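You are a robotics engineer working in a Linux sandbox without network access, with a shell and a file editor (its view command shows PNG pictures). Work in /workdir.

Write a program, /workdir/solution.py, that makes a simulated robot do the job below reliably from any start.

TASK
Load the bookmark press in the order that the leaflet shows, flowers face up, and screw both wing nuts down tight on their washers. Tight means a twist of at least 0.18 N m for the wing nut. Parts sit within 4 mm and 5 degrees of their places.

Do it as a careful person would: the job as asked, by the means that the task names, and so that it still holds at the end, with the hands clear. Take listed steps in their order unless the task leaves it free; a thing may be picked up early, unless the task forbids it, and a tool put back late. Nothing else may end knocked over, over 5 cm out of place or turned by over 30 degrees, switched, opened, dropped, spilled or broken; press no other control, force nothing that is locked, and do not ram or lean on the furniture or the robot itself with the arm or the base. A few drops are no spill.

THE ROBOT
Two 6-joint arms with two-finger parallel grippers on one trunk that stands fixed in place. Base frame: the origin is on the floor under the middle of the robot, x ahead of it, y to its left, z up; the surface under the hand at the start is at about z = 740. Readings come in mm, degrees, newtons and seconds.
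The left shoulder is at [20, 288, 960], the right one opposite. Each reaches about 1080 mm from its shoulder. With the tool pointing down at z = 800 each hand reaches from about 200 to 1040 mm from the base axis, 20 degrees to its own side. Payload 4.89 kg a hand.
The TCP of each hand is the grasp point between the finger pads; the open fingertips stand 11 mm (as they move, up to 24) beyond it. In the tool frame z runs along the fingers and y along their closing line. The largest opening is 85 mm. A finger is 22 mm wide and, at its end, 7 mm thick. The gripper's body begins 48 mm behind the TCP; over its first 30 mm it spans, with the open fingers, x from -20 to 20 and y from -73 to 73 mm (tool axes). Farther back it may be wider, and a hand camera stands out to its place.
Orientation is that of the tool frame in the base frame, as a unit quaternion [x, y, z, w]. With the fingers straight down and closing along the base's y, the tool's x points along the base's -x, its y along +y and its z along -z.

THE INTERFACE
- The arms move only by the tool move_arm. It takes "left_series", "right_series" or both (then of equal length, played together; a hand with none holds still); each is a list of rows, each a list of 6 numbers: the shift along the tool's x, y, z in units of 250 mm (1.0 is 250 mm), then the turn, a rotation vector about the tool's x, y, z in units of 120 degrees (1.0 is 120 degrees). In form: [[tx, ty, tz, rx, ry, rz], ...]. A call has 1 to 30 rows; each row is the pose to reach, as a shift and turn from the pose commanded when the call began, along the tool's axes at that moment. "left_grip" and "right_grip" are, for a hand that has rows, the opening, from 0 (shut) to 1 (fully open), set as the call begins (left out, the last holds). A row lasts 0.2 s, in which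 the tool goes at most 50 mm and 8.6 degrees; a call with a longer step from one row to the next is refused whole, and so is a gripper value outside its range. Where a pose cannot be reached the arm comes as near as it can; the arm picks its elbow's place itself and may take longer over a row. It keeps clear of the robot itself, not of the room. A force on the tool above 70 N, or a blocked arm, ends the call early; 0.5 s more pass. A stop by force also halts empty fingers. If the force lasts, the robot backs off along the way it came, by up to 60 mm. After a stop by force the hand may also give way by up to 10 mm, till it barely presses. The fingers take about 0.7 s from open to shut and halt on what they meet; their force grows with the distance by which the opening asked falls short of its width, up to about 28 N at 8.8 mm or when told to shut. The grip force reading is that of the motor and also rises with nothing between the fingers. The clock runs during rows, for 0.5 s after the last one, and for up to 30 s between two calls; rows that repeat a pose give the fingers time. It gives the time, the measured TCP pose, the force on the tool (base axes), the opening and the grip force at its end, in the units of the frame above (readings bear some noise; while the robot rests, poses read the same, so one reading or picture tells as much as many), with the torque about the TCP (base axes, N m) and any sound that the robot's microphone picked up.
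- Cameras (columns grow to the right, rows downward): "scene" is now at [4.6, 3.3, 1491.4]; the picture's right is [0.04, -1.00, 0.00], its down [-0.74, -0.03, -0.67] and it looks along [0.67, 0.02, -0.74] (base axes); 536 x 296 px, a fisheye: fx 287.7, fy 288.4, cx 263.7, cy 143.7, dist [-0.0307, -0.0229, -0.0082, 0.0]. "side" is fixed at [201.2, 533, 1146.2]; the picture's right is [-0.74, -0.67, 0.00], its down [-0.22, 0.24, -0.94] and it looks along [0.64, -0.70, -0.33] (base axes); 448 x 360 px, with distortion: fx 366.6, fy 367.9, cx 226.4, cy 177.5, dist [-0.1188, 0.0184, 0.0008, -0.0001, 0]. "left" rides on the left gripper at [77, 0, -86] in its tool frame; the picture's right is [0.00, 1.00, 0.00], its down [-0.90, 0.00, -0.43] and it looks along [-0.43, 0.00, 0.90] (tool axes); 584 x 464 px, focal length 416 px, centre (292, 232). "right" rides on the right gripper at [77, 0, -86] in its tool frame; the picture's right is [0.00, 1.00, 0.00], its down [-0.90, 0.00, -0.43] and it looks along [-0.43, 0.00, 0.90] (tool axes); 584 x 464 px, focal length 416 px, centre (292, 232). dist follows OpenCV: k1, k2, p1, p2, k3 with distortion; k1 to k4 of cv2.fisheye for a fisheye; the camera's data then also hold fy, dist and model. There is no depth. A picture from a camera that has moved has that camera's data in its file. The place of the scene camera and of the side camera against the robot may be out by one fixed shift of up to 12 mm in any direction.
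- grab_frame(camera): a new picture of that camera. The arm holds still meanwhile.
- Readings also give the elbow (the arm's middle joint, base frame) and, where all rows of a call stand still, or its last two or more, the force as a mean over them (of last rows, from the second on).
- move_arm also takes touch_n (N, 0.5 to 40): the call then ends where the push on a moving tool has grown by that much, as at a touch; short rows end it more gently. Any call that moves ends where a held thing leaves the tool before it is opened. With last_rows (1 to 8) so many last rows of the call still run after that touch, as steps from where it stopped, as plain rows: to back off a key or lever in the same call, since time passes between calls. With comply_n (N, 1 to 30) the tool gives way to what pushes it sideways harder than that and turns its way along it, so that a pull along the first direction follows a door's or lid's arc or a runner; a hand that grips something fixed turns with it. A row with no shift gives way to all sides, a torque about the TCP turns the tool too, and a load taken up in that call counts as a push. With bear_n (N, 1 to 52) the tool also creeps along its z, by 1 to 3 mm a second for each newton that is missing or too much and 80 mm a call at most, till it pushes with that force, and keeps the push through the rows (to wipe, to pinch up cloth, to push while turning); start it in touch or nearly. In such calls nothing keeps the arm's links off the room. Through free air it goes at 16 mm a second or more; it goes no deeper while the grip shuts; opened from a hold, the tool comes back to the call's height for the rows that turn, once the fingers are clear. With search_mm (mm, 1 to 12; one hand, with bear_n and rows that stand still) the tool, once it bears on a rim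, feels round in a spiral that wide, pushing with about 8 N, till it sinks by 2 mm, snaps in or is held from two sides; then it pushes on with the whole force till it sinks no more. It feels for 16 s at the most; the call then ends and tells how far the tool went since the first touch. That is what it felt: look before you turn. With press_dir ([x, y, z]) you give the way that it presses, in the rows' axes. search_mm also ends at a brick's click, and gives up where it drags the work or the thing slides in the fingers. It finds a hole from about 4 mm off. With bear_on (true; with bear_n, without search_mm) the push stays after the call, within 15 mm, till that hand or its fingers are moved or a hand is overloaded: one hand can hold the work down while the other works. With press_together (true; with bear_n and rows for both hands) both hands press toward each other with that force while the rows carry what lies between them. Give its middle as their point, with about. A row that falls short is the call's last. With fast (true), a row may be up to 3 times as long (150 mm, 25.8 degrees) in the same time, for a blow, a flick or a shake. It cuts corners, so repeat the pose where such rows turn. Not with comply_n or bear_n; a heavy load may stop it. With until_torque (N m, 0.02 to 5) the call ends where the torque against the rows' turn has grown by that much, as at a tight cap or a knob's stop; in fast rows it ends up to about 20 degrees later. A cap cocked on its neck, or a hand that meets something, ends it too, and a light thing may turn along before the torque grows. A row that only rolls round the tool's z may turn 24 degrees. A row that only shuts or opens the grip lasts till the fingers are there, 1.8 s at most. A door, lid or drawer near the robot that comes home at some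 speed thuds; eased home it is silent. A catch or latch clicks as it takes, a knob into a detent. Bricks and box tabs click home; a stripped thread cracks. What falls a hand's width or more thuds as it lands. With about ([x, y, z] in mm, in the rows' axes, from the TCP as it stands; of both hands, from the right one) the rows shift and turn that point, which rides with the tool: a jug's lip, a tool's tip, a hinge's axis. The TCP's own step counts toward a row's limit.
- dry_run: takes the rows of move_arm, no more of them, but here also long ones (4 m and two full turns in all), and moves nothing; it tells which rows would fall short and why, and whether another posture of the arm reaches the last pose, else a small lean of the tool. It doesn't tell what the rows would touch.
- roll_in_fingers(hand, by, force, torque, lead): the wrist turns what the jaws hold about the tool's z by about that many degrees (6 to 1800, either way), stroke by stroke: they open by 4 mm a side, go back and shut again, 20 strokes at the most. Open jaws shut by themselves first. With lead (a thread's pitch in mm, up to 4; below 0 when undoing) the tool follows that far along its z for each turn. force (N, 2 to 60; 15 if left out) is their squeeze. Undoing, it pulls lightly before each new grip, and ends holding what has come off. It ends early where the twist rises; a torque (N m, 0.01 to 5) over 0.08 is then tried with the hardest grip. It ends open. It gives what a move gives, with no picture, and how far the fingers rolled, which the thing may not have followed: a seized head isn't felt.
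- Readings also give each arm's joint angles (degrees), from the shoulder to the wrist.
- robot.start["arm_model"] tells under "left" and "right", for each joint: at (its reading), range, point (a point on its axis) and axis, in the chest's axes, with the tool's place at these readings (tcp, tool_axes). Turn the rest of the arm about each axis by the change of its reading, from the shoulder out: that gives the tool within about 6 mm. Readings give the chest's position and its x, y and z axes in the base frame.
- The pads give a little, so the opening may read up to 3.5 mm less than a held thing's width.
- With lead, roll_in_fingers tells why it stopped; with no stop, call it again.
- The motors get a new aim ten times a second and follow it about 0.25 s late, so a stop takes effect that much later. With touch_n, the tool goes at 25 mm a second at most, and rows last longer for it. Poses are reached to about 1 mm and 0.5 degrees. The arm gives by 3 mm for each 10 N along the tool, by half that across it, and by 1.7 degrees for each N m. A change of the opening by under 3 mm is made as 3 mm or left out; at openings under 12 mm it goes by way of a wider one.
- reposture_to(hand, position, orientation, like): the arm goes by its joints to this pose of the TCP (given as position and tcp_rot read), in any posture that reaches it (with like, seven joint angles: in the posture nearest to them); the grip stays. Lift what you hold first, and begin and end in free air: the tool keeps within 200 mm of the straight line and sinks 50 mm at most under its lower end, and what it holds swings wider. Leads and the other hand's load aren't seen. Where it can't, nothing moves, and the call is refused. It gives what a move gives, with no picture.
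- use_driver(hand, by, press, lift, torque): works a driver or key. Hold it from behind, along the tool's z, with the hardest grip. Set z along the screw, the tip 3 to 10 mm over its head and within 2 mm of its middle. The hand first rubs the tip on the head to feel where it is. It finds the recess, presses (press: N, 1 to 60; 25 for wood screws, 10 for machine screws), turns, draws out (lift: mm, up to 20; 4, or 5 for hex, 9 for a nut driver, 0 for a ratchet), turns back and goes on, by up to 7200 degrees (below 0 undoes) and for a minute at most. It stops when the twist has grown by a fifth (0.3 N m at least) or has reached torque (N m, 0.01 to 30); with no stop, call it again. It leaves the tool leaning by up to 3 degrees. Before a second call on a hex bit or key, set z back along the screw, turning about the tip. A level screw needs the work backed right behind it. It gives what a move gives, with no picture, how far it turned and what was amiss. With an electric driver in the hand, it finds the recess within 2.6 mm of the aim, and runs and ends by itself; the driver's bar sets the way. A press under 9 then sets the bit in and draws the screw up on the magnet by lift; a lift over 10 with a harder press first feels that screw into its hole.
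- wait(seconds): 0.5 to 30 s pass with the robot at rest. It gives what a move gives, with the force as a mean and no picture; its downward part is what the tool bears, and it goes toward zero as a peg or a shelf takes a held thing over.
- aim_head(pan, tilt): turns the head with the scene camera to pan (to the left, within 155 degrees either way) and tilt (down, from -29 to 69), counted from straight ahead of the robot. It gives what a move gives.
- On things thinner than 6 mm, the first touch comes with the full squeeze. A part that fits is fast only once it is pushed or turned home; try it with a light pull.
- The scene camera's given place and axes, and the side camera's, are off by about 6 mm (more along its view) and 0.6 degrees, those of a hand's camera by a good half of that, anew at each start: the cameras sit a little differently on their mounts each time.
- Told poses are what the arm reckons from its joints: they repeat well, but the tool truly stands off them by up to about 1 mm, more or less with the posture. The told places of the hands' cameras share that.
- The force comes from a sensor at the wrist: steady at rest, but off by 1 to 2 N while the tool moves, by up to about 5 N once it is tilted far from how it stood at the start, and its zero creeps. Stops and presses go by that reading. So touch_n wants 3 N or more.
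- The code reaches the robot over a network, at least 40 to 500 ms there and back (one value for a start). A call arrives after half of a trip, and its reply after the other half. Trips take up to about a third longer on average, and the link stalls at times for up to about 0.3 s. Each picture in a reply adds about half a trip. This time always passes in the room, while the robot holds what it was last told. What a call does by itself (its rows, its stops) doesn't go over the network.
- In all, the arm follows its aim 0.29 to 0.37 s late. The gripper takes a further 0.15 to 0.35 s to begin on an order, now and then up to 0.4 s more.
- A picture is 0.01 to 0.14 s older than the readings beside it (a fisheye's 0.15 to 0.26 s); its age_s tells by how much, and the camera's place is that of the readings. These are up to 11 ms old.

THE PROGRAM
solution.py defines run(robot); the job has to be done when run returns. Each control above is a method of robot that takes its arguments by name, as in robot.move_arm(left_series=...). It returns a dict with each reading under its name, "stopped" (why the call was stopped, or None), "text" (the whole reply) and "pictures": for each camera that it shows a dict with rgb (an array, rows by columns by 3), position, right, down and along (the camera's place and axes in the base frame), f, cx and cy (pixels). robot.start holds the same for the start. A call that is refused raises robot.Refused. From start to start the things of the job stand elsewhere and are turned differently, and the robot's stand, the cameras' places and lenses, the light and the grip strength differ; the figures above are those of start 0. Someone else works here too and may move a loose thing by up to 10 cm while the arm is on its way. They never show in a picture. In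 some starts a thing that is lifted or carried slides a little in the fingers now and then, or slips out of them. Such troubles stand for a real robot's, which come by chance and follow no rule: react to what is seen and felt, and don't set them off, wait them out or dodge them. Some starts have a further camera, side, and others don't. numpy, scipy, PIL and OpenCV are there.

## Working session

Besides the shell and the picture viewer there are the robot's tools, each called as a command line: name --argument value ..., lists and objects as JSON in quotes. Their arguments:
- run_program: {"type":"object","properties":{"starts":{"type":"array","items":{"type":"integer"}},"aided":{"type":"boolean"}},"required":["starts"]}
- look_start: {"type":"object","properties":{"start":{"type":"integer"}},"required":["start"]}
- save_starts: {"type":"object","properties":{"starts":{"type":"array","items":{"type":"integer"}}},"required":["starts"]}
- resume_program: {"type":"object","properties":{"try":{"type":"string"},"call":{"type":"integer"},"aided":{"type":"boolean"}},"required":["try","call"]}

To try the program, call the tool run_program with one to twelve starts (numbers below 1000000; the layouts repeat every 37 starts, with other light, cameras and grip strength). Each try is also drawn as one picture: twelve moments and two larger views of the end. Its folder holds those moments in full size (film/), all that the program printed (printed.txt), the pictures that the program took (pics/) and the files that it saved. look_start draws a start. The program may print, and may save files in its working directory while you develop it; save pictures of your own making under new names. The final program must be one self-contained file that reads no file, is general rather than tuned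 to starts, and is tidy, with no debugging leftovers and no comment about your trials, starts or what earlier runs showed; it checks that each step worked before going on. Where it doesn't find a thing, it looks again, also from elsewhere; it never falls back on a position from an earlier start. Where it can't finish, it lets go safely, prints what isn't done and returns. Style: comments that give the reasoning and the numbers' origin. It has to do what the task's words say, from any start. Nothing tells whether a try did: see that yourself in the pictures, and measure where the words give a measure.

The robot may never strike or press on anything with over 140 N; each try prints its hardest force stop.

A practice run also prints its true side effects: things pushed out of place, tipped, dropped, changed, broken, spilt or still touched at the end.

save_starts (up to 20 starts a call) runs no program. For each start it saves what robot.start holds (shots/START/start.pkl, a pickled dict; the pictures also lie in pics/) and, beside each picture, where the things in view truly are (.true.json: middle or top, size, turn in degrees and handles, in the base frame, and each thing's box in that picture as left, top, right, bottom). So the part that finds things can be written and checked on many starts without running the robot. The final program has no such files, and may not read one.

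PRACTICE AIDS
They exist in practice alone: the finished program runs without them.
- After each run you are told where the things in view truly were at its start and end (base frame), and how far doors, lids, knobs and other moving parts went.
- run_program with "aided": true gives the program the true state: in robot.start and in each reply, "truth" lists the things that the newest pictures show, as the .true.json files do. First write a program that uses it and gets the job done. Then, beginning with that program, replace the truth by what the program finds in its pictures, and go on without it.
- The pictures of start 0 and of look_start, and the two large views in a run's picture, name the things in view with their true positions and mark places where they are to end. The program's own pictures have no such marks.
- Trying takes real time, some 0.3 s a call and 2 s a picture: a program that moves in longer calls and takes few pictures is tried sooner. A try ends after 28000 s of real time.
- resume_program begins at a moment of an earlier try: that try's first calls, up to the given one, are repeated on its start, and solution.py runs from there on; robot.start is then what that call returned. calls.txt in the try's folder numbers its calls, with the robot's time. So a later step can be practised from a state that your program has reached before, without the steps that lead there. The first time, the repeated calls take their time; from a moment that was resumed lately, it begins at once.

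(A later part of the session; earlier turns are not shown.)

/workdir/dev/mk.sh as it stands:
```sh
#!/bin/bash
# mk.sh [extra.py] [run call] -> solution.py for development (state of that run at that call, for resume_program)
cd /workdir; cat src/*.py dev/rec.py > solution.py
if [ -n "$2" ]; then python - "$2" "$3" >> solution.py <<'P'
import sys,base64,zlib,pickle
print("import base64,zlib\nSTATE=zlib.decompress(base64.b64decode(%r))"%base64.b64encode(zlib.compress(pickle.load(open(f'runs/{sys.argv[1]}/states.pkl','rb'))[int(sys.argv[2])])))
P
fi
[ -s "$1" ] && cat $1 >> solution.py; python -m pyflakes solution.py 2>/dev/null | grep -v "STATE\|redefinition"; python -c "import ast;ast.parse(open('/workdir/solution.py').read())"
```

```bash
cd /workdir; cat src/f_job.py src/g_run.py
```

```text
# ---------------------------------------------------------------------------------------------
# The job
# ---------------------------------------------------------------------------------------------
TWIST = 0.35       # N m: twice what the task asks, as the wrist's reading scatters by 0.03
WING_ROOM = 46     # an opening that clears a nut's wings however they stand


class Job:
    def __init__(self, robot):
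        self.hands = [Hand(robot, "left"), Hand(robot, "right")]
        self.bench = Bench()
        self.press = self.bench.press
        self.order = None        # the layers as the leaflet shows them
        self.surveyed = False
        self.origin = None       # where the part in hand was taken from

    def other(self, hand):
        return self.hands[hand is self.hands[0]]

    def use(self, hand):
        self.other(hand).park()
        return hand

    # -- getting to know the table ----------------------------------------------------------------
    def look_around(self, hand, yaw):
        """Four views of this hand's side of the table, from 380 mm: about a pixel a millimetre."""
        self.use(hand)
        ys = (-90, 130) if hand.side == "left" else (-170, -430)
        views = []
        for x, y in ((720, ys[0]), (930, ys[0]), (930, ys[1]), (720, ys[1])):
            hand.travel(hand.viewpoint(np.array([x, y, hand.table]), 380, yaw), rest=2, opening=OPEN)
            views.append(hand.look())
        return views

    def touch_table(self, hand, views):
        """Feel the table's height with shut fingers, on the roomiest bare spot in easy reach."""
        bench = Bench()
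        bench.map_table(views)
        room = bench.room([]) * (hand.distance(bench.cells) < hand.span - 25)
        pose = make_pose(bench.cells.reshape(-1, 2)[room.argmax()], TABLE + tip_length(0))
        hand.travel(raised(pose, 25), opening=0)
        touched = hand.feel(raised(pose, -15))
        if not touched or abs(hand.position[2] - pose[2]) > 4:
            raise Trouble("the table wasn't felt where it should be")
        hand.table = hand.position[2] - tip_length(0)
        hand.go(raised(pose, 60), rest=0)

    def calibrate(self, hand, views):
        """Find how the camera really sits on the hand, from six views of one blotter's flowers."""
        blotters = [thing for view in views for kind in BLOTTERS for thing in find_loose(view, kind)]
        if not blotters:
            raise Trouble("no blotter was seen")
        blotter = min(blotters, key=lambda thing: hand.distance(thing.xy))
        settle_height(hand, blotter)
        across, views = half_turn(blotter.yaw + 90), []
        # Turns about the tool tell where the camera is, changes of height how it is tilted, and
        # level shifts how it is turned.
        for yaw, height, ahead, aside in ((0, 85, 20, 0), (0, 160, 20, 70), (0, 160, -70, -70),
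                                          (-90, 85, 0, 0), (90, 85, 0, 0), (120, 120, 20, 0)):
            yaw += across
            xy = blotter.xy + ahead * unit(yaw) + aside * unit(yaw + 90)
            hand.travel(make_pose(xy, hand.table + height, yaw), rest=2, opening=OPEN)
            views.append(hand.look())
        error, misfit = fit_mount(views, blotter)
        debug("cal", hand.side, hand.table, error, misfit)
        if misfit > 0.5:
            raise Trouble("the camera's views don't agree")
        hand.mount_error, hand.calibrated = error, True

    def missing(self):
        """The kinds of which fewer lie about than are still to go on."""
        press = self.press
        wanted = [kind for kind in BLOTTERS + ("card",) * 4 + ("board",) + SMALL * 2]
        for kind in press.layers + press.fittings[1] + press.fittings[-1]:
            if kind in wanted:
                wanted.remove(kind)
        return {kind for kind in wanted if len(self.bench.all(kind)) < wanted.count(kind)}

    def survey(self):
        """Find the press and all loose parts; from other sides too, if any don't show."""
        self.let_go()
        views = []
        for yaw in (0, 70, -70):
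            for hand in self.hands:
                new = self.look_around(hand, yaw)
                if not hand.calibrated:
                    self.touch_table(hand, new)
                    self.calibrate(hand, [view.anew() for view in new])
                views += [view.anew() for view in new]
            self.surveyed = self.bench.take_stock(views)
            debug("stock", self.press.place, self.press.layers[-1], [(t.kind, *t.xy.astype(int).tolist()) for t in self.bench.loose])
            if self.surveyed and not self.missing():
                return
        if not self.surveyed:
            raise Trouble("the press wasn't seen")

    def study_leaflet(self):
        """The leaflet stands behind the kit, at some 1130 mm. The hand that is leant toward it has
        its camera below the fingers, so the picture is upside down."""
        hand = self.use(self.hands[1])
        middle = np.mean([thing.xy[1] for thing in self.bench.rests + [self.press]])
        for x, aside in itertools.product((790, 750), (0, -60, 60, -120, 120)):
            hand.travel(make_pose((x, middle + aside), TABLE + 260, 0, (54, 0)), rest=2, opening=OPEN)
            self.order = read_leaflet(hand.look().rgb[::-1, ::-1])
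            if self.order:
                print("The leaflet's order:", ", ".join(self.order))
                hand.park()
                return
        hand.park()
        raise Trouble("the leaflet couldn't be read")

    # -- close looks ------------------------------------------------------------------------------
    def look_at(self, hand, thing, yaw):
        """Measure a loose part's place from nearby, just before it is touched. Returns whether
        it is still where the plans were made for."""
        distance, row = (200, 110) if thing.kind in SMALL else (230, 200)
        pose = hand.viewpoint(np.array([*thing.xy, thing.top]), distance, yaw, row)
        self.use(hand).travel(raised(pose, max(0, TRAVEL_Z - pose[2])), rest=2, opening=OPEN)
        view = hand.look()
        others = [other for other in self.bench.all(thing.kind) if other is not thing]
        seen = min((seen for seen in find_loose(view, thing.kind)
                    if all(other.distance(seen.xy) > 0 for other in others)),
                   key=lambda seen: np.linalg.norm(seen.xy - thing.xy), default=None)
        if seen is None:
            raise Trouble(f"the {thing.kind} isn't where it was")
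        if thing.kind in BLOTTERS and not face_of(view, seen)[1]:
            raise Trouble(f"the {thing.kind} blotter doesn't lie flowers up")
        moved = np.linalg.norm(seen.xy - thing.xy)
        thing.place = seen.place
        settle_height(hand, thing)
        return moved < 8

    def look_at_press(self, hand, end):
        """Check the top layer, and measure the studs from straight above the one at this end: the
        layers have 1.2 mm of play on them, which is all that the next one has to spare."""
        press, kind = self.press, self.press.layers[-1]
        pose = hand.camera_over(press.stud(end).xy, TRAVEL_Z, press.inward(end))
        self.use(hand).travel(pose, rest=2, opening=OPEN)
        view = hand.look()
        press.place[2] = hand.table
        top = press.refit(view, (0, 1, 2, 5), 7)
        debug("top", kind, top and (top.top - press.top, face_of(view, top)))
        if top is None or abs(top.top - press.top) > 5 or face_of(view, top)[0] != kind:
            raise Trouble(f"the press doesn't show where it was, with the {kind} on top")
        press.seen_at(top.xy, top.yaw, hand.table)
        if "nut" in press.fittings[end]:
            near = find_hub(view, press.nut(end, 4))
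        else:
            near = find_stud(view, press.stud(end), 6)
        if near is None:
            raise Trouble("the stud doesn't show where it should")
        press.place[:2] += near - press.stud(end).xy
        if "nut" not in press.fittings[-end]:
            far, seen, found = fit_outline(view, flanks_outline(press.top - press.z + 8),
                                           press.stud(-end).place, (0, 1), (6, 3, 2))
            debug("far", far - press.stud(-end).place, seen, found)
            if found[:2].min() > 0.5:
                yaw = heading(far[:2] - near)
                press.seen_at(near + STUD_SPAN * unit(yaw), yaw, hand.table)
        if kind == "board" and press.shows_on(view, end) != press.fittings[end][:2]:
            press.fittings[end] = press.shows_on(view, end)
            raise Trouble("the stud doesn't carry what it should")
        return view

    # -- taking and putting down ------------------------------------------------------------------
    def pick(self, grip):
        """Take a part that has just been looked at."""
        hand, thing, pose = grip.hand, grip.thing, grip.pose()
        hand.travel(raised(pose, 24), opening=grip.opening, rest=3)
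        view = hand.look()
        if not (thing.refit(view, (0, 1), 3) if thing is self.press else refit(view, thing, (0, 1), 3)):
            raise Trouble(f"the {thing.kind} has been moved")
        if hand.feel(pose, step=4):
            if hand.position[2] > pose[2] + 1.5:
                raise Trouble(f"the fingers met something beside the {thing.kind}")
            pose[2] = hand.position[2] + 0.5
        hand.settle(pose, 0.5)
        gap = hand.grip(0)
        debug("pick", hand.side, thing.kind, thing.place, "miss", hand.pose - pose, "gap", gap)
        if not GRIP_WIDTH[thing.kind] - 4 < gap < grip.widest + 2.5:
            raise Trouble(f"the {thing.kind} wasn't gripped")
        # The pads have centred it and turned it into line.
        across = unit(pose[3] + 90)
        thing.place[:2] -= across * (across @ (thing.xy - hand.position[:2]))
        thing.place[5] += half_turn(hand.pose[3] - thing.yaw)
        hand.take(thing)
        self.origin = Thing(thing.kind, thing.place)
        if thing is not self.press:
            self.bench.loose.remove(thing)

    def carry(self, hand, *poses):
        """Take the load through these poses no higher than it takes to clear things by 6 mm, so
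        that it has little way to fall if it slips."""
        relief, bulk = self.bench.relief(hand.held), hand.bulk()
        height, last = -np.inf, hand.aim

        def reach(pose):
            if np.abs(hand.aim - [*pose[:2], height, *pose[3:]]).max() > 1:
                hand.go(raised(pose, height - pose[2]), step=25, rest=0)

        for goal in poses:
            count = max(np.linalg.norm(goal[:2] - last[:2]) / 8, np.abs(goal[3:] - last[3:]).max() / 4)
            for pose in np.linspace(last, goal, int(count) + 2):
                points = bulk @ axes_of(pose).T
                least = (self.bench.at_cells(relief, pose[:2] + points[:, :2]) - points[:, 2]).max() + 6
                if least > height:
                    if np.isfinite(height):
                        reach(last)
                    height = max(least + 3, hand.aim[2])
                    reach(last)
                last = pose
            reach(goal)

    def check_hold(self, hand, view):
        """Measure how the part lies in the fingers. Returns how far that differs from before."""
        before = hand.load()
        free = {"washer": (0, 1), "nut": (0, 1, 5)}.get(hand.held, (0, 1, 2, 4, 5))
        thing = refit(view, before, free, 7, held_washer_outline if hand.held == "washer" else None)
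        if thing is None:
            raise Trouble(f"the {hand.held} doesn't sit in the fingers as it should")
        slid = np.linalg.norm(thing.corners() - before.corners(), axis=1).max()
        # A small part is seen at a slant here, less well than it was before the grip.
        if thing.kind not in SMALL or np.linalg.norm(thing.xy - before.xy) > 0.8:
            hand.take(thing)
        return slid

    def release(self, hand, opening):
        hand.grip(opening)
        hand.held = None
        hand.go(raised(hand.aim, 24), step=10, rest=0)

    def put_down(self, hand, xy, z, yaw):
        pose = hand.pose_for(xy, z + 0.3, yaw)
        self.carry(hand, pose)
        hand.feel(pose, step=3)
        thing = hand.load()
        self.release(hand, hand.gap + 12)
        if thing.kind == "base":
            self.press.place = np.array([*thing.xy, z, 0, 0, thing.yaw])
        else:
            self.bench.loose.append(Thing(thing.kind, [*thing.xy, z, 0, 0, thing.yaw]))

    # -- bringing things within reach -------------------------------------------------------------
    def shift(self, thing, keep_off=()):
        """Take a small part to where either hand can grip it plainly."""
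        grip = (find_grip(self.bench, thing, self.hands)
                or find_grip(self.bench, thing, self.hands, rough=True))
        if grip is None:
            raise Trouble(f"no hand can get at the {thing.kind}")
        spot = choose_spot(self.bench, grip, self.hands, keep_off)
        if self.look_at(grip.hand, thing, grip.yaw):
            self.pick(grip)
            self.put_down(grip.hand, spot, thing.z, thing.yaw)

    def plain_grip(self, slab, hand, yaw):
        """The grip of a slab nearest to this yaw, once no small part lies under the fingers."""
        grip = Grip(hand, slab, min(tool_yaws(slab.yaw), key=lambda other: abs(other - yaw)))
        for thing in self.bench.in_the_way(grip.pose(), grip.opening, slab):
            if thing.kind in SMALL:
                self.shift(thing, [slab])
        return grip

    def site_press(self):
        site, in_the_way = choose_site(self.bench, self.hands)
        debug("site", site.place, [(t.kind, t.xy) for t in in_the_way])
        for thing in in_the_way:
            self.shift(thing, [site])
        hand = nearest(self.hands, self.press)
        grip = self.plain_grip(self.press, hand, 0)
        self.look_at_press(hand, min((1, -1), key=lambda end: abs(self.press.inward(end) - grip.yaw)))
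        self.pick(grip)
        turn = min(tool_yaws(site.yaw) - hand.aim[3], key=abs)
        self.put_down(hand, site.xy, hand.table, self.press.yaw + turn)

    def rake(self, slab):
        """Draw a slab nearer with two fingertips behind its far edge. A leant tool reaches 100 mm
        farther than an upright one, but couldn't grip so thin an edge."""
        hand, way = nearest(self.hands, slab), raked(slab, self.hands)
        for thing in self.bench.all(*SMALL):
            met = min(thing.distance(footprint(place.xy, place.yaw)).min() for place in way) < 2
            # One that lies too near the slab to be gripped is pushed along.
            if met and find_grip(self.bench, thing, self.hands, rough=True):
                return self.shift(thing, way)
        yaw, opening = half_turn(slab.yaw + 90), 40    # so open, the fingers pass between the battens
        tips = max(slab.z + (-0.7 if on_rest(hand, slab) else 1.0), slab.top - 9)

        def behind(place, gap):
            for lean in range(0, 45, 2):    # leant farther, the camera would graze the table
                # The fingers' leaning flank meets the slab's upper edge before their tips do.
                beyond = WIDTH / 2 + gap + (slab.top - tips) * np.tan(np.radians(lean))
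                pose = edge_pose(place.xy + beyond * unit(yaw), tips, yaw, lean, opening)
                if hand.reaches(pose):
                    return pose
            raise Trouble(f"the {slab.kind} is out of reach")

        start, stroke = behind(slab, 7), [behind(place, 0) for place in way]
        debug("rake", hand.side, slab.kind, slab.place, start, stroke[-1], [t.kind for p in stroke for t in self.bench.in_the_way(p, opening, slab)])
        hand.travel(raised(start, 24), opening=opening, rest=3)
        if hand.feel(start, step=3):
            raise Trouble(f"the fingers met something behind the {slab.kind}")
        hand.go(*stroke, step=5, touch_n=10)
        clear = shifted(hand.aim, 5 * unit(yaw))
        hand.go(clear, raised(clear, 24), step=10, rest=0)
        slab.place = way[-1].place

    # -- loading ----------------------------------------------------------------------------------
    def load_layer(self, kind):
        press = self.press
        slabs = self.bench.all(kind)
        if not slabs:
            raise Trouble(f"no {kind} is to be seen")
        # Of the cards, the one that is easiest to reach.
        hand, slab = min(itertools.product(self.hands, slabs), key=lambda pair: pair[0].distance(pair[1].xy))
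        end = press.near_end(hand)
        grip = self.plain_grip(slab, hand, press.inward(end))
        self.look_at_press(hand, end)
        if not self.look_at(hand, slab, grip.yaw):
            return
        if not hand.reaches(raised(grip.pose(), 30)):
            return self.rake(slab)
        self.pick(grip)
        self.thread_slab(hand, end)
        # A sheet is let go of a little high, as the fingertips stand out below it.
        self.lower(hand, press.top + (3.5 if kind in SHEETS else 0.3))
        self.release(hand, WIDTH + 14)
        press.layers.append(kind)

    def thread_slab(self, hand, end):
        """Bring the holes over the studs, the nearer of which shows through its hole, and start
        the slab on them."""
        press, stud = self.press, self.press.stud(end)
        yaw = hand.load().yaw + press.inward(end) - hand.aim[3]
        yaw = press.yaw + 180 * round((yaw - press.yaw) / 180)
        # It comes in end-on along the line of the studs: should it fall on one, it then tips
        # lengthwise and stays face up, where a sidelong fall would roll it over.
        axis = end * unit(press.yaw)
        beside = shifted(hand.aim, max(LENGTH + 15 - (hand.load().xy - press.xy) @ axis, 0) * axis)
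        gate = hand.pose_for(press.xy + (LENGTH + 15) * axis, 0, yaw)
        self.carry(hand, beside, gate)
        hand.go(raised(hand.aim, stud.top + 15 - hand.load().z), rest=0)
        for _ in range(5):
            pose = hand.pose_for(press.xy, stud.top + 5, yaw)
            hand.travel(pose, height=pose[2])
            hand.settle(pose)
            view = hand.look()
            if self.check_hold(hand, view) > 1.5:
                continue
            seen = find_stud(view, stud, 2)
            if seen is None or np.linalg.norm(seen - stud.xy) > 1.0:
                raise Trouble("the stud doesn't show through the hole")
            pose = hand.pose_for(press.xy + seen - stud.xy, stud.top + 5, yaw)
            hand.settle(pose)
            touched = hand.feel(raised(pose, -13))
            # A slab that has come down on a stud's end tilts in the fingers before it is felt.
            slid = self.check_hold(hand, hand.look())
            debug("in", touched, slid, hand.force)
            if slid < 2.0 and hand.load().z < stud.top - 4:
                return
        raise Trouble(f"the {hand.held} wouldn't go on the studs")

    def lower(self, hand, z):
        """Slide the held part down the studs. Its rubbing on them may be taken for a touch."""
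        pose = raised(hand.aim, z - hand.load().z)
        for _ in range(3):
            if not hand.feel(pose, step=5) or hand.position[2] < pose[2] + 2:
                break
        debug("lower", hand.pose - pose, hand.force)

    def fit(self, kind):
        """Put a washer or a nut on one of the studs that wait for it."""
        press, things = self.press, self.bench.all(kind)
        if not things:
            raise Trouble(f"no {kind} is to be seen")
        ends = [end for end, parts in press.fittings.items() if len(parts) == SMALL.index(kind)]
        ways = [(grip, end) for hand, end, thing in itertools.product(self.hands, ends, things)
                if hand.distance(press.stud(end).xy) < hand.span
                and (grip := find_grip(self.bench, thing, [hand]))]
        if not ways:
            return self.shift(things[0])
        grip, end = min(ways, key=lambda way: way[0].hand.distance(way[0].thing.xy)
                        + way[0].hand.distance(press.stud(way[1]).xy))
        hand = grip.hand
        self.look_at_press(hand, end)
        if not self.look_at(hand, grip.thing, grip.yaw):
            return
        self.pick(grip)
        self.start_on_stud(hand, end)
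        if kind == "washer":
            self.lower(hand, press.top + 1)
            self.release(hand, GRIP_WIDTH[kind] + 12)
        else:
            # The thread takes within a turn, if the nut is pushed lightly meanwhile.
            hand.roll(220, 8, bear_n=6)
            hand.grip(WING_ROOM)
            hand.aim = hand.pose.copy()
            self.release(hand, WING_ROOM)
        press.fittings[end].append(kind)

    def start_on_stud(self, hand, end):
        stud = self.press.stud(end)
        # A nut is set on with the wrist wound back for its first turn.
        yaw = hand.load().yaw + (110 - hand.aim[3] if hand.held == "nut" else 0)
        self.carry(hand, hand.pose_for(stud.xy, 0, yaw))
        for _ in range(3):
            hand.go(raised(hand.aim, stud.top + 6 - hand.load().z), rest=2)
            self.check_hold(hand, hand.look())
            pose = hand.pose_for(stud.xy, stud.top + 3, yaw)
            hand.settle(pose, 0.25)
            touched = hand.feel(raised(pose, -10.5), step=1.5)
            debug("start", touched, hand.load().z - stud.top, hand.force)
            if hand.load().z < stud.top - 4:
                return
        raise Trouble(f"the {hand.held} wouldn't go on the stud")

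    # -- tightening -------------------------------------------------------------------------------
    def hold_press(self, hand, end):
        """Clamp this end of the press, which would spin at a third of the twist. The hand leans out
        to leave the other one room, and its body stays above a nut at this end."""
        press, away = self.press, end * unit(self.press.yaw)
        pose = make_pose(press.xy + 70 * away, hand.table + 33, press.inward(end), -25 * away)
        pose[:3] -= tip_length(WIDTH) * axes_of(pose)[:, 2]
        hand.travel(raised(pose, 70), opening=80)
        if hand.feel(pose, step=5) or abs(hand.grip(0) - WIDTH) > 3:
            raise Trouble("the press couldn't be held")

    def tighten(self, end):
        press = self.press
        hand = self.hands[int(press.stud(end).xy[1] < press.xy[1])]
        view = self.look_at_press(hand, end)
        nut = press.nut(end)
        # The last joint has the same room to either side of the arm's own heading.
        middle = heading(hand.outward(nut.xy))
        wings = wing_heading(view, press.nut(end, 4).place)[0]
        debug("wings", wing_heading(view, press.nut(end, 4).place))
        # The pads are long enough to hold the hub from this one height all its way down.
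        pose = make_pose(nut.xy, nut.z + 2.5 + tip_length(GRIP_WIDTH["nut"]), middle + 45 + half_turn(wings - middle - 45))
        hand.travel(raised(pose, 45), opening=WING_ROOM)
        self.hold_press(self.other(hand), -end)
        if hand.feel(pose, step=4):
            raise Trouble("the fingers met something beside the nut")
        # The thread's pitch is 1 mm, and the nut takes it 7 mm above the washer.
        for stroke in range(20):
            zero = hand.torque[2]
            gap = hand.grip(0, pose)
            if gap < 10:
                raise Trouble("the nut wasn't gripped")
            # A light push in the first stroke, in case the thread hasn't taken yet.
            push = {} if stroke else {"bear_n": 4}
            stopped = hand.roll(pose[3] - middle + 90, 12, until_torque=0.1, **push)
            debug("stroke", stroke, stopped, gap, hand.pose, hand.force, hand.torque)
            tight = stopped and self.twist(hand, zero, middle - 160)
            hand.grip(WING_ROOM)
            if tight:
                break
            hand.roll(-180, 24)
            pose[3] = hand.aim[3]
        else:
            raise Trouble("the nut doesn't come tight")
        height = nut_height(hand.look(), nut)
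        debug("seated", height)
        if height > 2.5:
            raise Trouble("the nut has jammed above its washer")
        press.fittings[end].append("tight")
        self.let_go()

    def twist(self, hand, zero, last_yaw):
        """Turn on in small steps, reading the twist at rest. The hub slips in the pads until the
        wings bear on them, some 45 degrees on; from there the twist rises by 0.1 N m a degree."""
        trace = []
        while (twist := hand.torque[2] - zero) < TWIST and hand.pose[3] > last_yaw:
            hand.roll(2.5 if twist < TWIST / 2 else 1.2, 3)
            trace.append((round(hand.pose[3]), round(hand.torque[2] - zero, 2)))
        debug("twist", np.array(trace).tolist())
        return twist >= TWIST

    # -- the whole --------------------------------------------------------------------------------
    def let_go(self):
        """Put back what a hand still holds, open the fingers, and raise both hands."""
        for hand in self.hands:
            if hand.held and hand.grip(0) > GRIP_WIDTH[hand.held] - 5:
                self.put_down(hand, self.origin.xy, self.origin.z, self.origin.yaw)
            hand.held = None
            if hand.aim[2] < TRAVEL_Z - 1:
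                hand.grip(hand.gap + 14)
                hand.move(raised(hand.aim, TRAVEL_Z - hand.aim[2]), step=15)

    def undone(self):
        """The steps that are still to do, in words."""
        press = self.press
        layers = self.order[len(press.layers):] if self.order else ["all the layers"]
        return [f"put on {kind}" for kind in layers] + [
            words for parts in press.fittings.values()
            for words in ("put on a washer", "put on a wing nut", "tighten it")[len(parts):]]

    def next_step(self):
        """What is to be done now, as a name and a call; None when the job is done."""
        press, fittings = self.press, self.press.fittings
        if not self.surveyed:
            return "look over the table", self.survey
        if self.order is None:
            return "read the leaflet", self.study_leaflet
        if all("tight" in parts for parts in fittings.values()):
            return None
        if not well_sited(self.bench, self.hands):
            return "bring the press within both hands' reach", self.site_press
        if len(press.layers) < len(self.order):
            kind = self.order[len(press.layers)]
            return f"put on layer {len(press.layers)} ({kind})", lambda: self.load_layer(kind)
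        if not all(fittings.values()):
            return "put on a washer", lambda: self.fit("washer")
        for end, parts in fittings.items():
            if parts[-1] == "nut":
                return "tighten a wing nut", lambda: self.tighten(end)
        return "put on a wing nut", lambda: self.fit("nut")


def run(robot):
    job = Job(robot)
    # A mishap costs two turns, a look and another go; fetching a part may take two more.
    least_left, turns = np.inf, 0
    while (step := job.next_step()) and turns < 14:
        name, action = step
        try:
            action()
        except (Trouble, robot.Refused) as trouble:
            print(f"While trying to {name}: {trouble}")
            job.surveyed = False
        turns += 1
        if job.order and len(job.undone()) < least_left:
            least_left, turns = len(job.undone()), 0
    for action in (job.let_go, *(hand.park for hand in job.hands)):
        try:
            action()
        except (Trouble, robot.Refused) as trouble:
            print(f"While drawing the hands back: {trouble}")
    print("Not done: " + ", ".join(job.undone()) if job.undone() else "The job is done.")
```

```bash
cd /workdir; cat dev/rec.py dev/x2.py dev/data.py dev/ed.py dev/tr.py
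```

```text
# ---- development only: record every view, log every call ----
import pickle as _pk, inspect, traceback, sys as _sys
REC=[]; JOB=[]; LOG=open('log.txt','w')
np.set_printoptions(precision=2,suppress=True,linewidth=250,legacy='1.25')
def debug(*what): print('   >>',*what,file=LOG); LOG.flush()
def _look(self):
    g=self.robot.grab_frame(camera=self.side); v=View(self,g['pictures'][self.side])
    names=[f.function for f in inspect.stack()[1:4]]
    REC.append(dict(name=names[0],by=names[1],n=self.robot.n,side=self.side,tcp=self.position.copy(),gap=self.gap,table=self.table,mount=self.mount_error.copy(),colour=self.table_colour,pic=g['pictures'][self.side],truth=g.get('truth'),
       load=(self.held,self.load().place) if self.held else None, press=(JOB[0].press.place.copy(),list(JOB[0].press.layers),{k:list(v) for k,v in JOB[0].press.fittings.items()})))
    debug('view',len(REC)-1)
    return v
Hand.look=_look
def state(job):
    return _pk.dumps(dict(hands=[{k:v for k,v in h.__dict__.items() if k in('table','mount_error','table_colour','held','hold','parked','aim','calibrated')} for h in job.hands],
        loose=[(t.kind,t.place,t.quality) for t in job.bench.loose],rests=[(t.kind,t.place) for t in job.bench.rests],free=np.packbits(job.bench.free),press=(job.press.place,job.press.layers,job.press.fittings),
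        job={k:v for k,v in job.__dict__.items() if k in('order','surveyed')}))
STATES={}
_ji=Job.__init__; _ns=Job.next_step
def _init(self,robot):
    _ji(self,robot); JOB[:]=[self]
    if 'STATE' in globals():
        st=_pk.loads(STATE)
        for h,d in zip(self.hands,st['hands']):
            h.__dict__.update(d)
            if np.abs(h.aim-h.pose).max()>2: h.aim=h.pose.copy()
        b=self.bench; b.loose=[Thing(*t) for t in st['loose']]; b.rests=[Thing(*t) for t in st['rests']]; b.free=np.unpackbits(st['free'])[:b.free.size].reshape(b.free.shape)>0
        self.press.place,self.press.layers,self.press.fittings=st['press']; self.__dict__.update(st['job'])
def _next(self):
    step=_ns(self); r=self.hands[0].robot; STATES[r.n]=state(self); debug('STEP',r.n,step and step[0]); return step
Job.__init__=_init; Job.next_step=_next
class Logged:
    def __init__(s,robot): s.r=robot; s.start=robot.start; s.Refused=robot.Refused; s.n=0
    def __getattr__(s,name):
        def call(**k):
            s.n+=1
            a={key:(f'{len(v)} rows to {np.round(np.array(v[-1])*[250,250,250,120,120,120],1).tolist()}' if key.endswith('series') else round(v,2) if isinstance(v,float) else v) for key,v in k.items()}
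            where=[f.function for f in inspect.stack()[1:8] if f.function not in('_call','move','go','_look','run','_run','<module>','<lambda>','_run_code')]
            LOG.write(f'#{s.n} {"<".join(where[:3])} {name} {a}\n')
            try: r=getattr(s.r,name)(**k)
            except s.Refused as e: debug('REFUSED',e); raise
            if name!='grab_frame':
                side='left' if 'left_series' in k else 'right'
                notes=[l for l in r['text'].split('\n') if not l.startswith(('left_','right_','time_s','chest','head')) and 'joints allow' not in l]
                LOG.write(f"   t={r['time_s']} p={pose_of(r[side+'_position'],Rotation.from_quat(r[side+'_tcp_rot']).as_matrix()).round(1)} F={r[side+'_ft_force']} T={r[side+'_torque']} gap={r[side+'_finger_gap']} {'NOTE '+str(notes) if notes else ''}\n")
            LOG.flush(); return r
        return call
_run=run
def run(robot):
    try: _run(Logged(robot))
    except Exception: traceback.print_exc(file=_sys.stdout)
    for r in REC: r['pic']=dict(r['pic'],rgb=cv2.imencode('.png',np.ascontiguousarray(r['pic']['rgb']))[1])
    _pk.dump(REC,open('rec.pkl','wb')); _pk.dump(STATES,open('states.pkl','wb'))
    print('end',JOB[0].press.layers[-1],JOB[0].press.fittings)
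def _run(robot):
    job=Job(robot); hand=job.hands[1]
    for kind,heights in (('washer',(90,90)),('nut',(9,9,27,27,50,90,90))):
        things=sorted(job.bench.all(kind),key=lambda t:hand.distance(t.xy))[:(1 if kind=='washer' else 2)]
        for h in heights:
            if not things: break
            t=things[0]
            g=find_grip(job.bench,t,[hand])
            job.look_at(hand,t,g.yaw); job.pick(g)
            xy=np.array([900.,-60-60*len(things)*(kind=='nut')+60*(kind=='washer')])
            job.carry(hand,hand.pose_for(xy+[-25,0],0,hand.load().yaw)); hand.go(raised(hand.aim,hand.table+h-hand.load().z))
            hand.move(shifted(hand.aim,[60,0]),step=25,opening=50); hand.held=None
            hand.travel(hand.viewpoint(np.array([*xy,hand.table]),250,0),rest=2,opening=OPEN); v=hand.look()
            tr=[(x['centre'],x.get('yaw'),x.get('size')) for x in REC[-1]['truth'] if kind in x['name']]
            f=[s for s in find_loose(v,kind) if all(o.distance(s.xy)>0 for o in job.bench.all(kind))]
            print(kind,h,xy,tr,[s.place for s in f])
            if f: things[0]=f[0]; job.bench.loose.append(f[0])
            else:
                things.pop(0)
                near=min(tr,key=lambda x:np.linalg.norm(np.array(x[0][:2])-xy))[0]
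                for yaw in (0,70,-70):
                    hand.travel(hand.viewpoint(np.array(near,float),170,yaw,150),rest=2); hand.look()
import sys,pickle,glob,json,types,numpy as np,cv2
np.set_printoptions(precision=2,suppress=True,linewidth=200)
S=types.ModuleType('S')
def load(parts=None):
    for f in sorted(glob.glob('/workdir/src/*.py')):
        exec(compile(open(f).read(),f,'exec'),S.__dict__)
load()
KIND={'press base':'base','cover card':'card','top board':'board','thick washer':'washer','wing nut':'nut','white blotter':'white','pink blotter':'pink','blue blotter':'blue','green blotter':'green'}
class FH:
    def __init__(s,side,tcp,gap,table=740.,mount=None,colour=None):
        s.side=side; s.position=np.array(tcp,float); s.gap=gap; s.table=table; s.mount_error=np.zeros(6) if mount is None else mount; s.table_colour=colour
        s.root=np.array([60,420 if side=='left' else -420,960.])
def view(r):
    v=S.View(FH(r['side'],r['tcp'],r['gap'],r['table'],r['mount'],r.get('colour')),r['pic']); v.name=r['name']; v.truth=r.get('truth'); v.rec=r; return v
def rec(run): return [view(r) for r in pickle.load(open(glob.glob(f'/workdir/runs/{run}/rec.pkl')[0],'rb'))]
def alltruth(vs):
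    T={(t['name'],tuple(t['centre'])):t for v in vs for t in (v.truth or []) if 'yaw' in t}
    return [(KIND[t['name']],np.array(t['centre']),t['yaw']) for t in T.values() if t['name'] in KIND]
def startviews(s):
    from truth import things
    st=pickle.load(open(f'/workdir/shots/{s}/start.pkl','rb')); out=[]
    for side in('left','right'):
        v=S.View(FH(side,st[side+'_position'],85),st['pictures'][side]); v.name='start'; v.truth=things(s); out.append(v)
    return out
RUNS=['007_start3','007_start4','008_start1','008_start5','008_start8','008_start16','008_start21','008_start34']
def show(ims,cols,scale=1,out='/workdir/tmp/m.png'):
    from mont import mont
    mont([np.ascontiguousarray(i[...,::-1]) if i.ndim==3 else cv2.cvtColor(i,cv2.COLOR_GRAY2BGR) for i in ims],out,cols,scale)
def rec(run):
    out=[];col={}
    for r in pickle.load(open(f'/workdir/runs/{run}/rec.pkl','rb')):
        if r.get('colour') is None: r['colour']=col.get(r['side'])
        v=view(r); col[r['side']]=v.hand.table_colour; out.append(v)
    return out
def crec(run):
    M=pickle.load(open('/workdir/dev/mounts.pkl','rb')); return [view(dict(v.rec,mount=M[run,v.hand.side])) for v in rec(run)]
def ortho(v,c,yaw,z,hx,hy,p=0.2):
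    g=S.grid((-hx,-hy),(hx+.01,hy+.01),p)@np.array([S.unit(yaw),S.unit(yaw+90)])+c[:2]
    return S.read_at(v.rgb,v.project(S.at_height(g,z)),cv2.INTER_CUBIC)
PAL=np.array([[90,90,90],[40,40,40],[80,30,0],[255,255,255],[255,130,200],[60,120,255],[60,220,60],[170,100,40],[240,200,120],[140,50,20],[255,220,0],[0,255,255],[0,0,0]],np.uint8)
def rec(run):
    out=[];col={}
    for r in pickle.load(open(f'/workdir/runs/{run}/rec.pkl','rb')):
        if r['pic']['rgb'].ndim<3: r['pic']['rgb']=cv2.imdecode(r['pic']['rgb'],-1)
        if r.get('colour') is None: r['colour']=col.get(r['side'])
        v=view(r); col[r['side']]=v.hand.table_colour; out.append(v)
    return out
def recs(run,*idx):
    R=pickle.load(open(f'/workdir/runs/{run}/rec.pkl','rb')); out=[]
    for i in idx:
        r=R[i]; r['pic']['rgb']=cv2.imdecode(r['pic']['rgb'],-1) if r['pic']['rgb'].ndim<3 else r['pic']['rgb']; out.append(view(r))
    return out
def sub(f,*pairs):
    f='/workdir/src/'+f; s=open(f).read()
    for a,b in pairs:
        assert s.count(a)==1,(f,a,s.count(a))
        s=s.replace(a,b)
    open(f,'w').write(s)
def between(f,a,b,new):
    f='/workdir/src/'+f; s=open(f).read(); assert s.count(a)==1,(a,s.count(a)); i=s.index(a); j=s.index(b,i+1) if b else len(s)
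    open(f,'w').write(s[:i]+new+s[j:])
# the last view and debug lines before each trouble
import sys,re
for run in sys.argv[1:]:
    L=open(f'/workdir/runs/{run}/log.txt').read().split('\n'); D=[l for l in L if l.startswith('   >>')]
    last=None
    for i,l in enumerate(D):
        if 'STEP' in l and 'look over' in l and i>0:
            j=i-1
            while j>0 and not D[j].startswith('   >> view'): j-=1
            print(run,l[6:]); [print('     ',x[6:200]) for x in D[j:i]]
```

```bash
cd /workdir; dev/mk.sh; wc -l solution.py
```

```text
1784 solution.py
```

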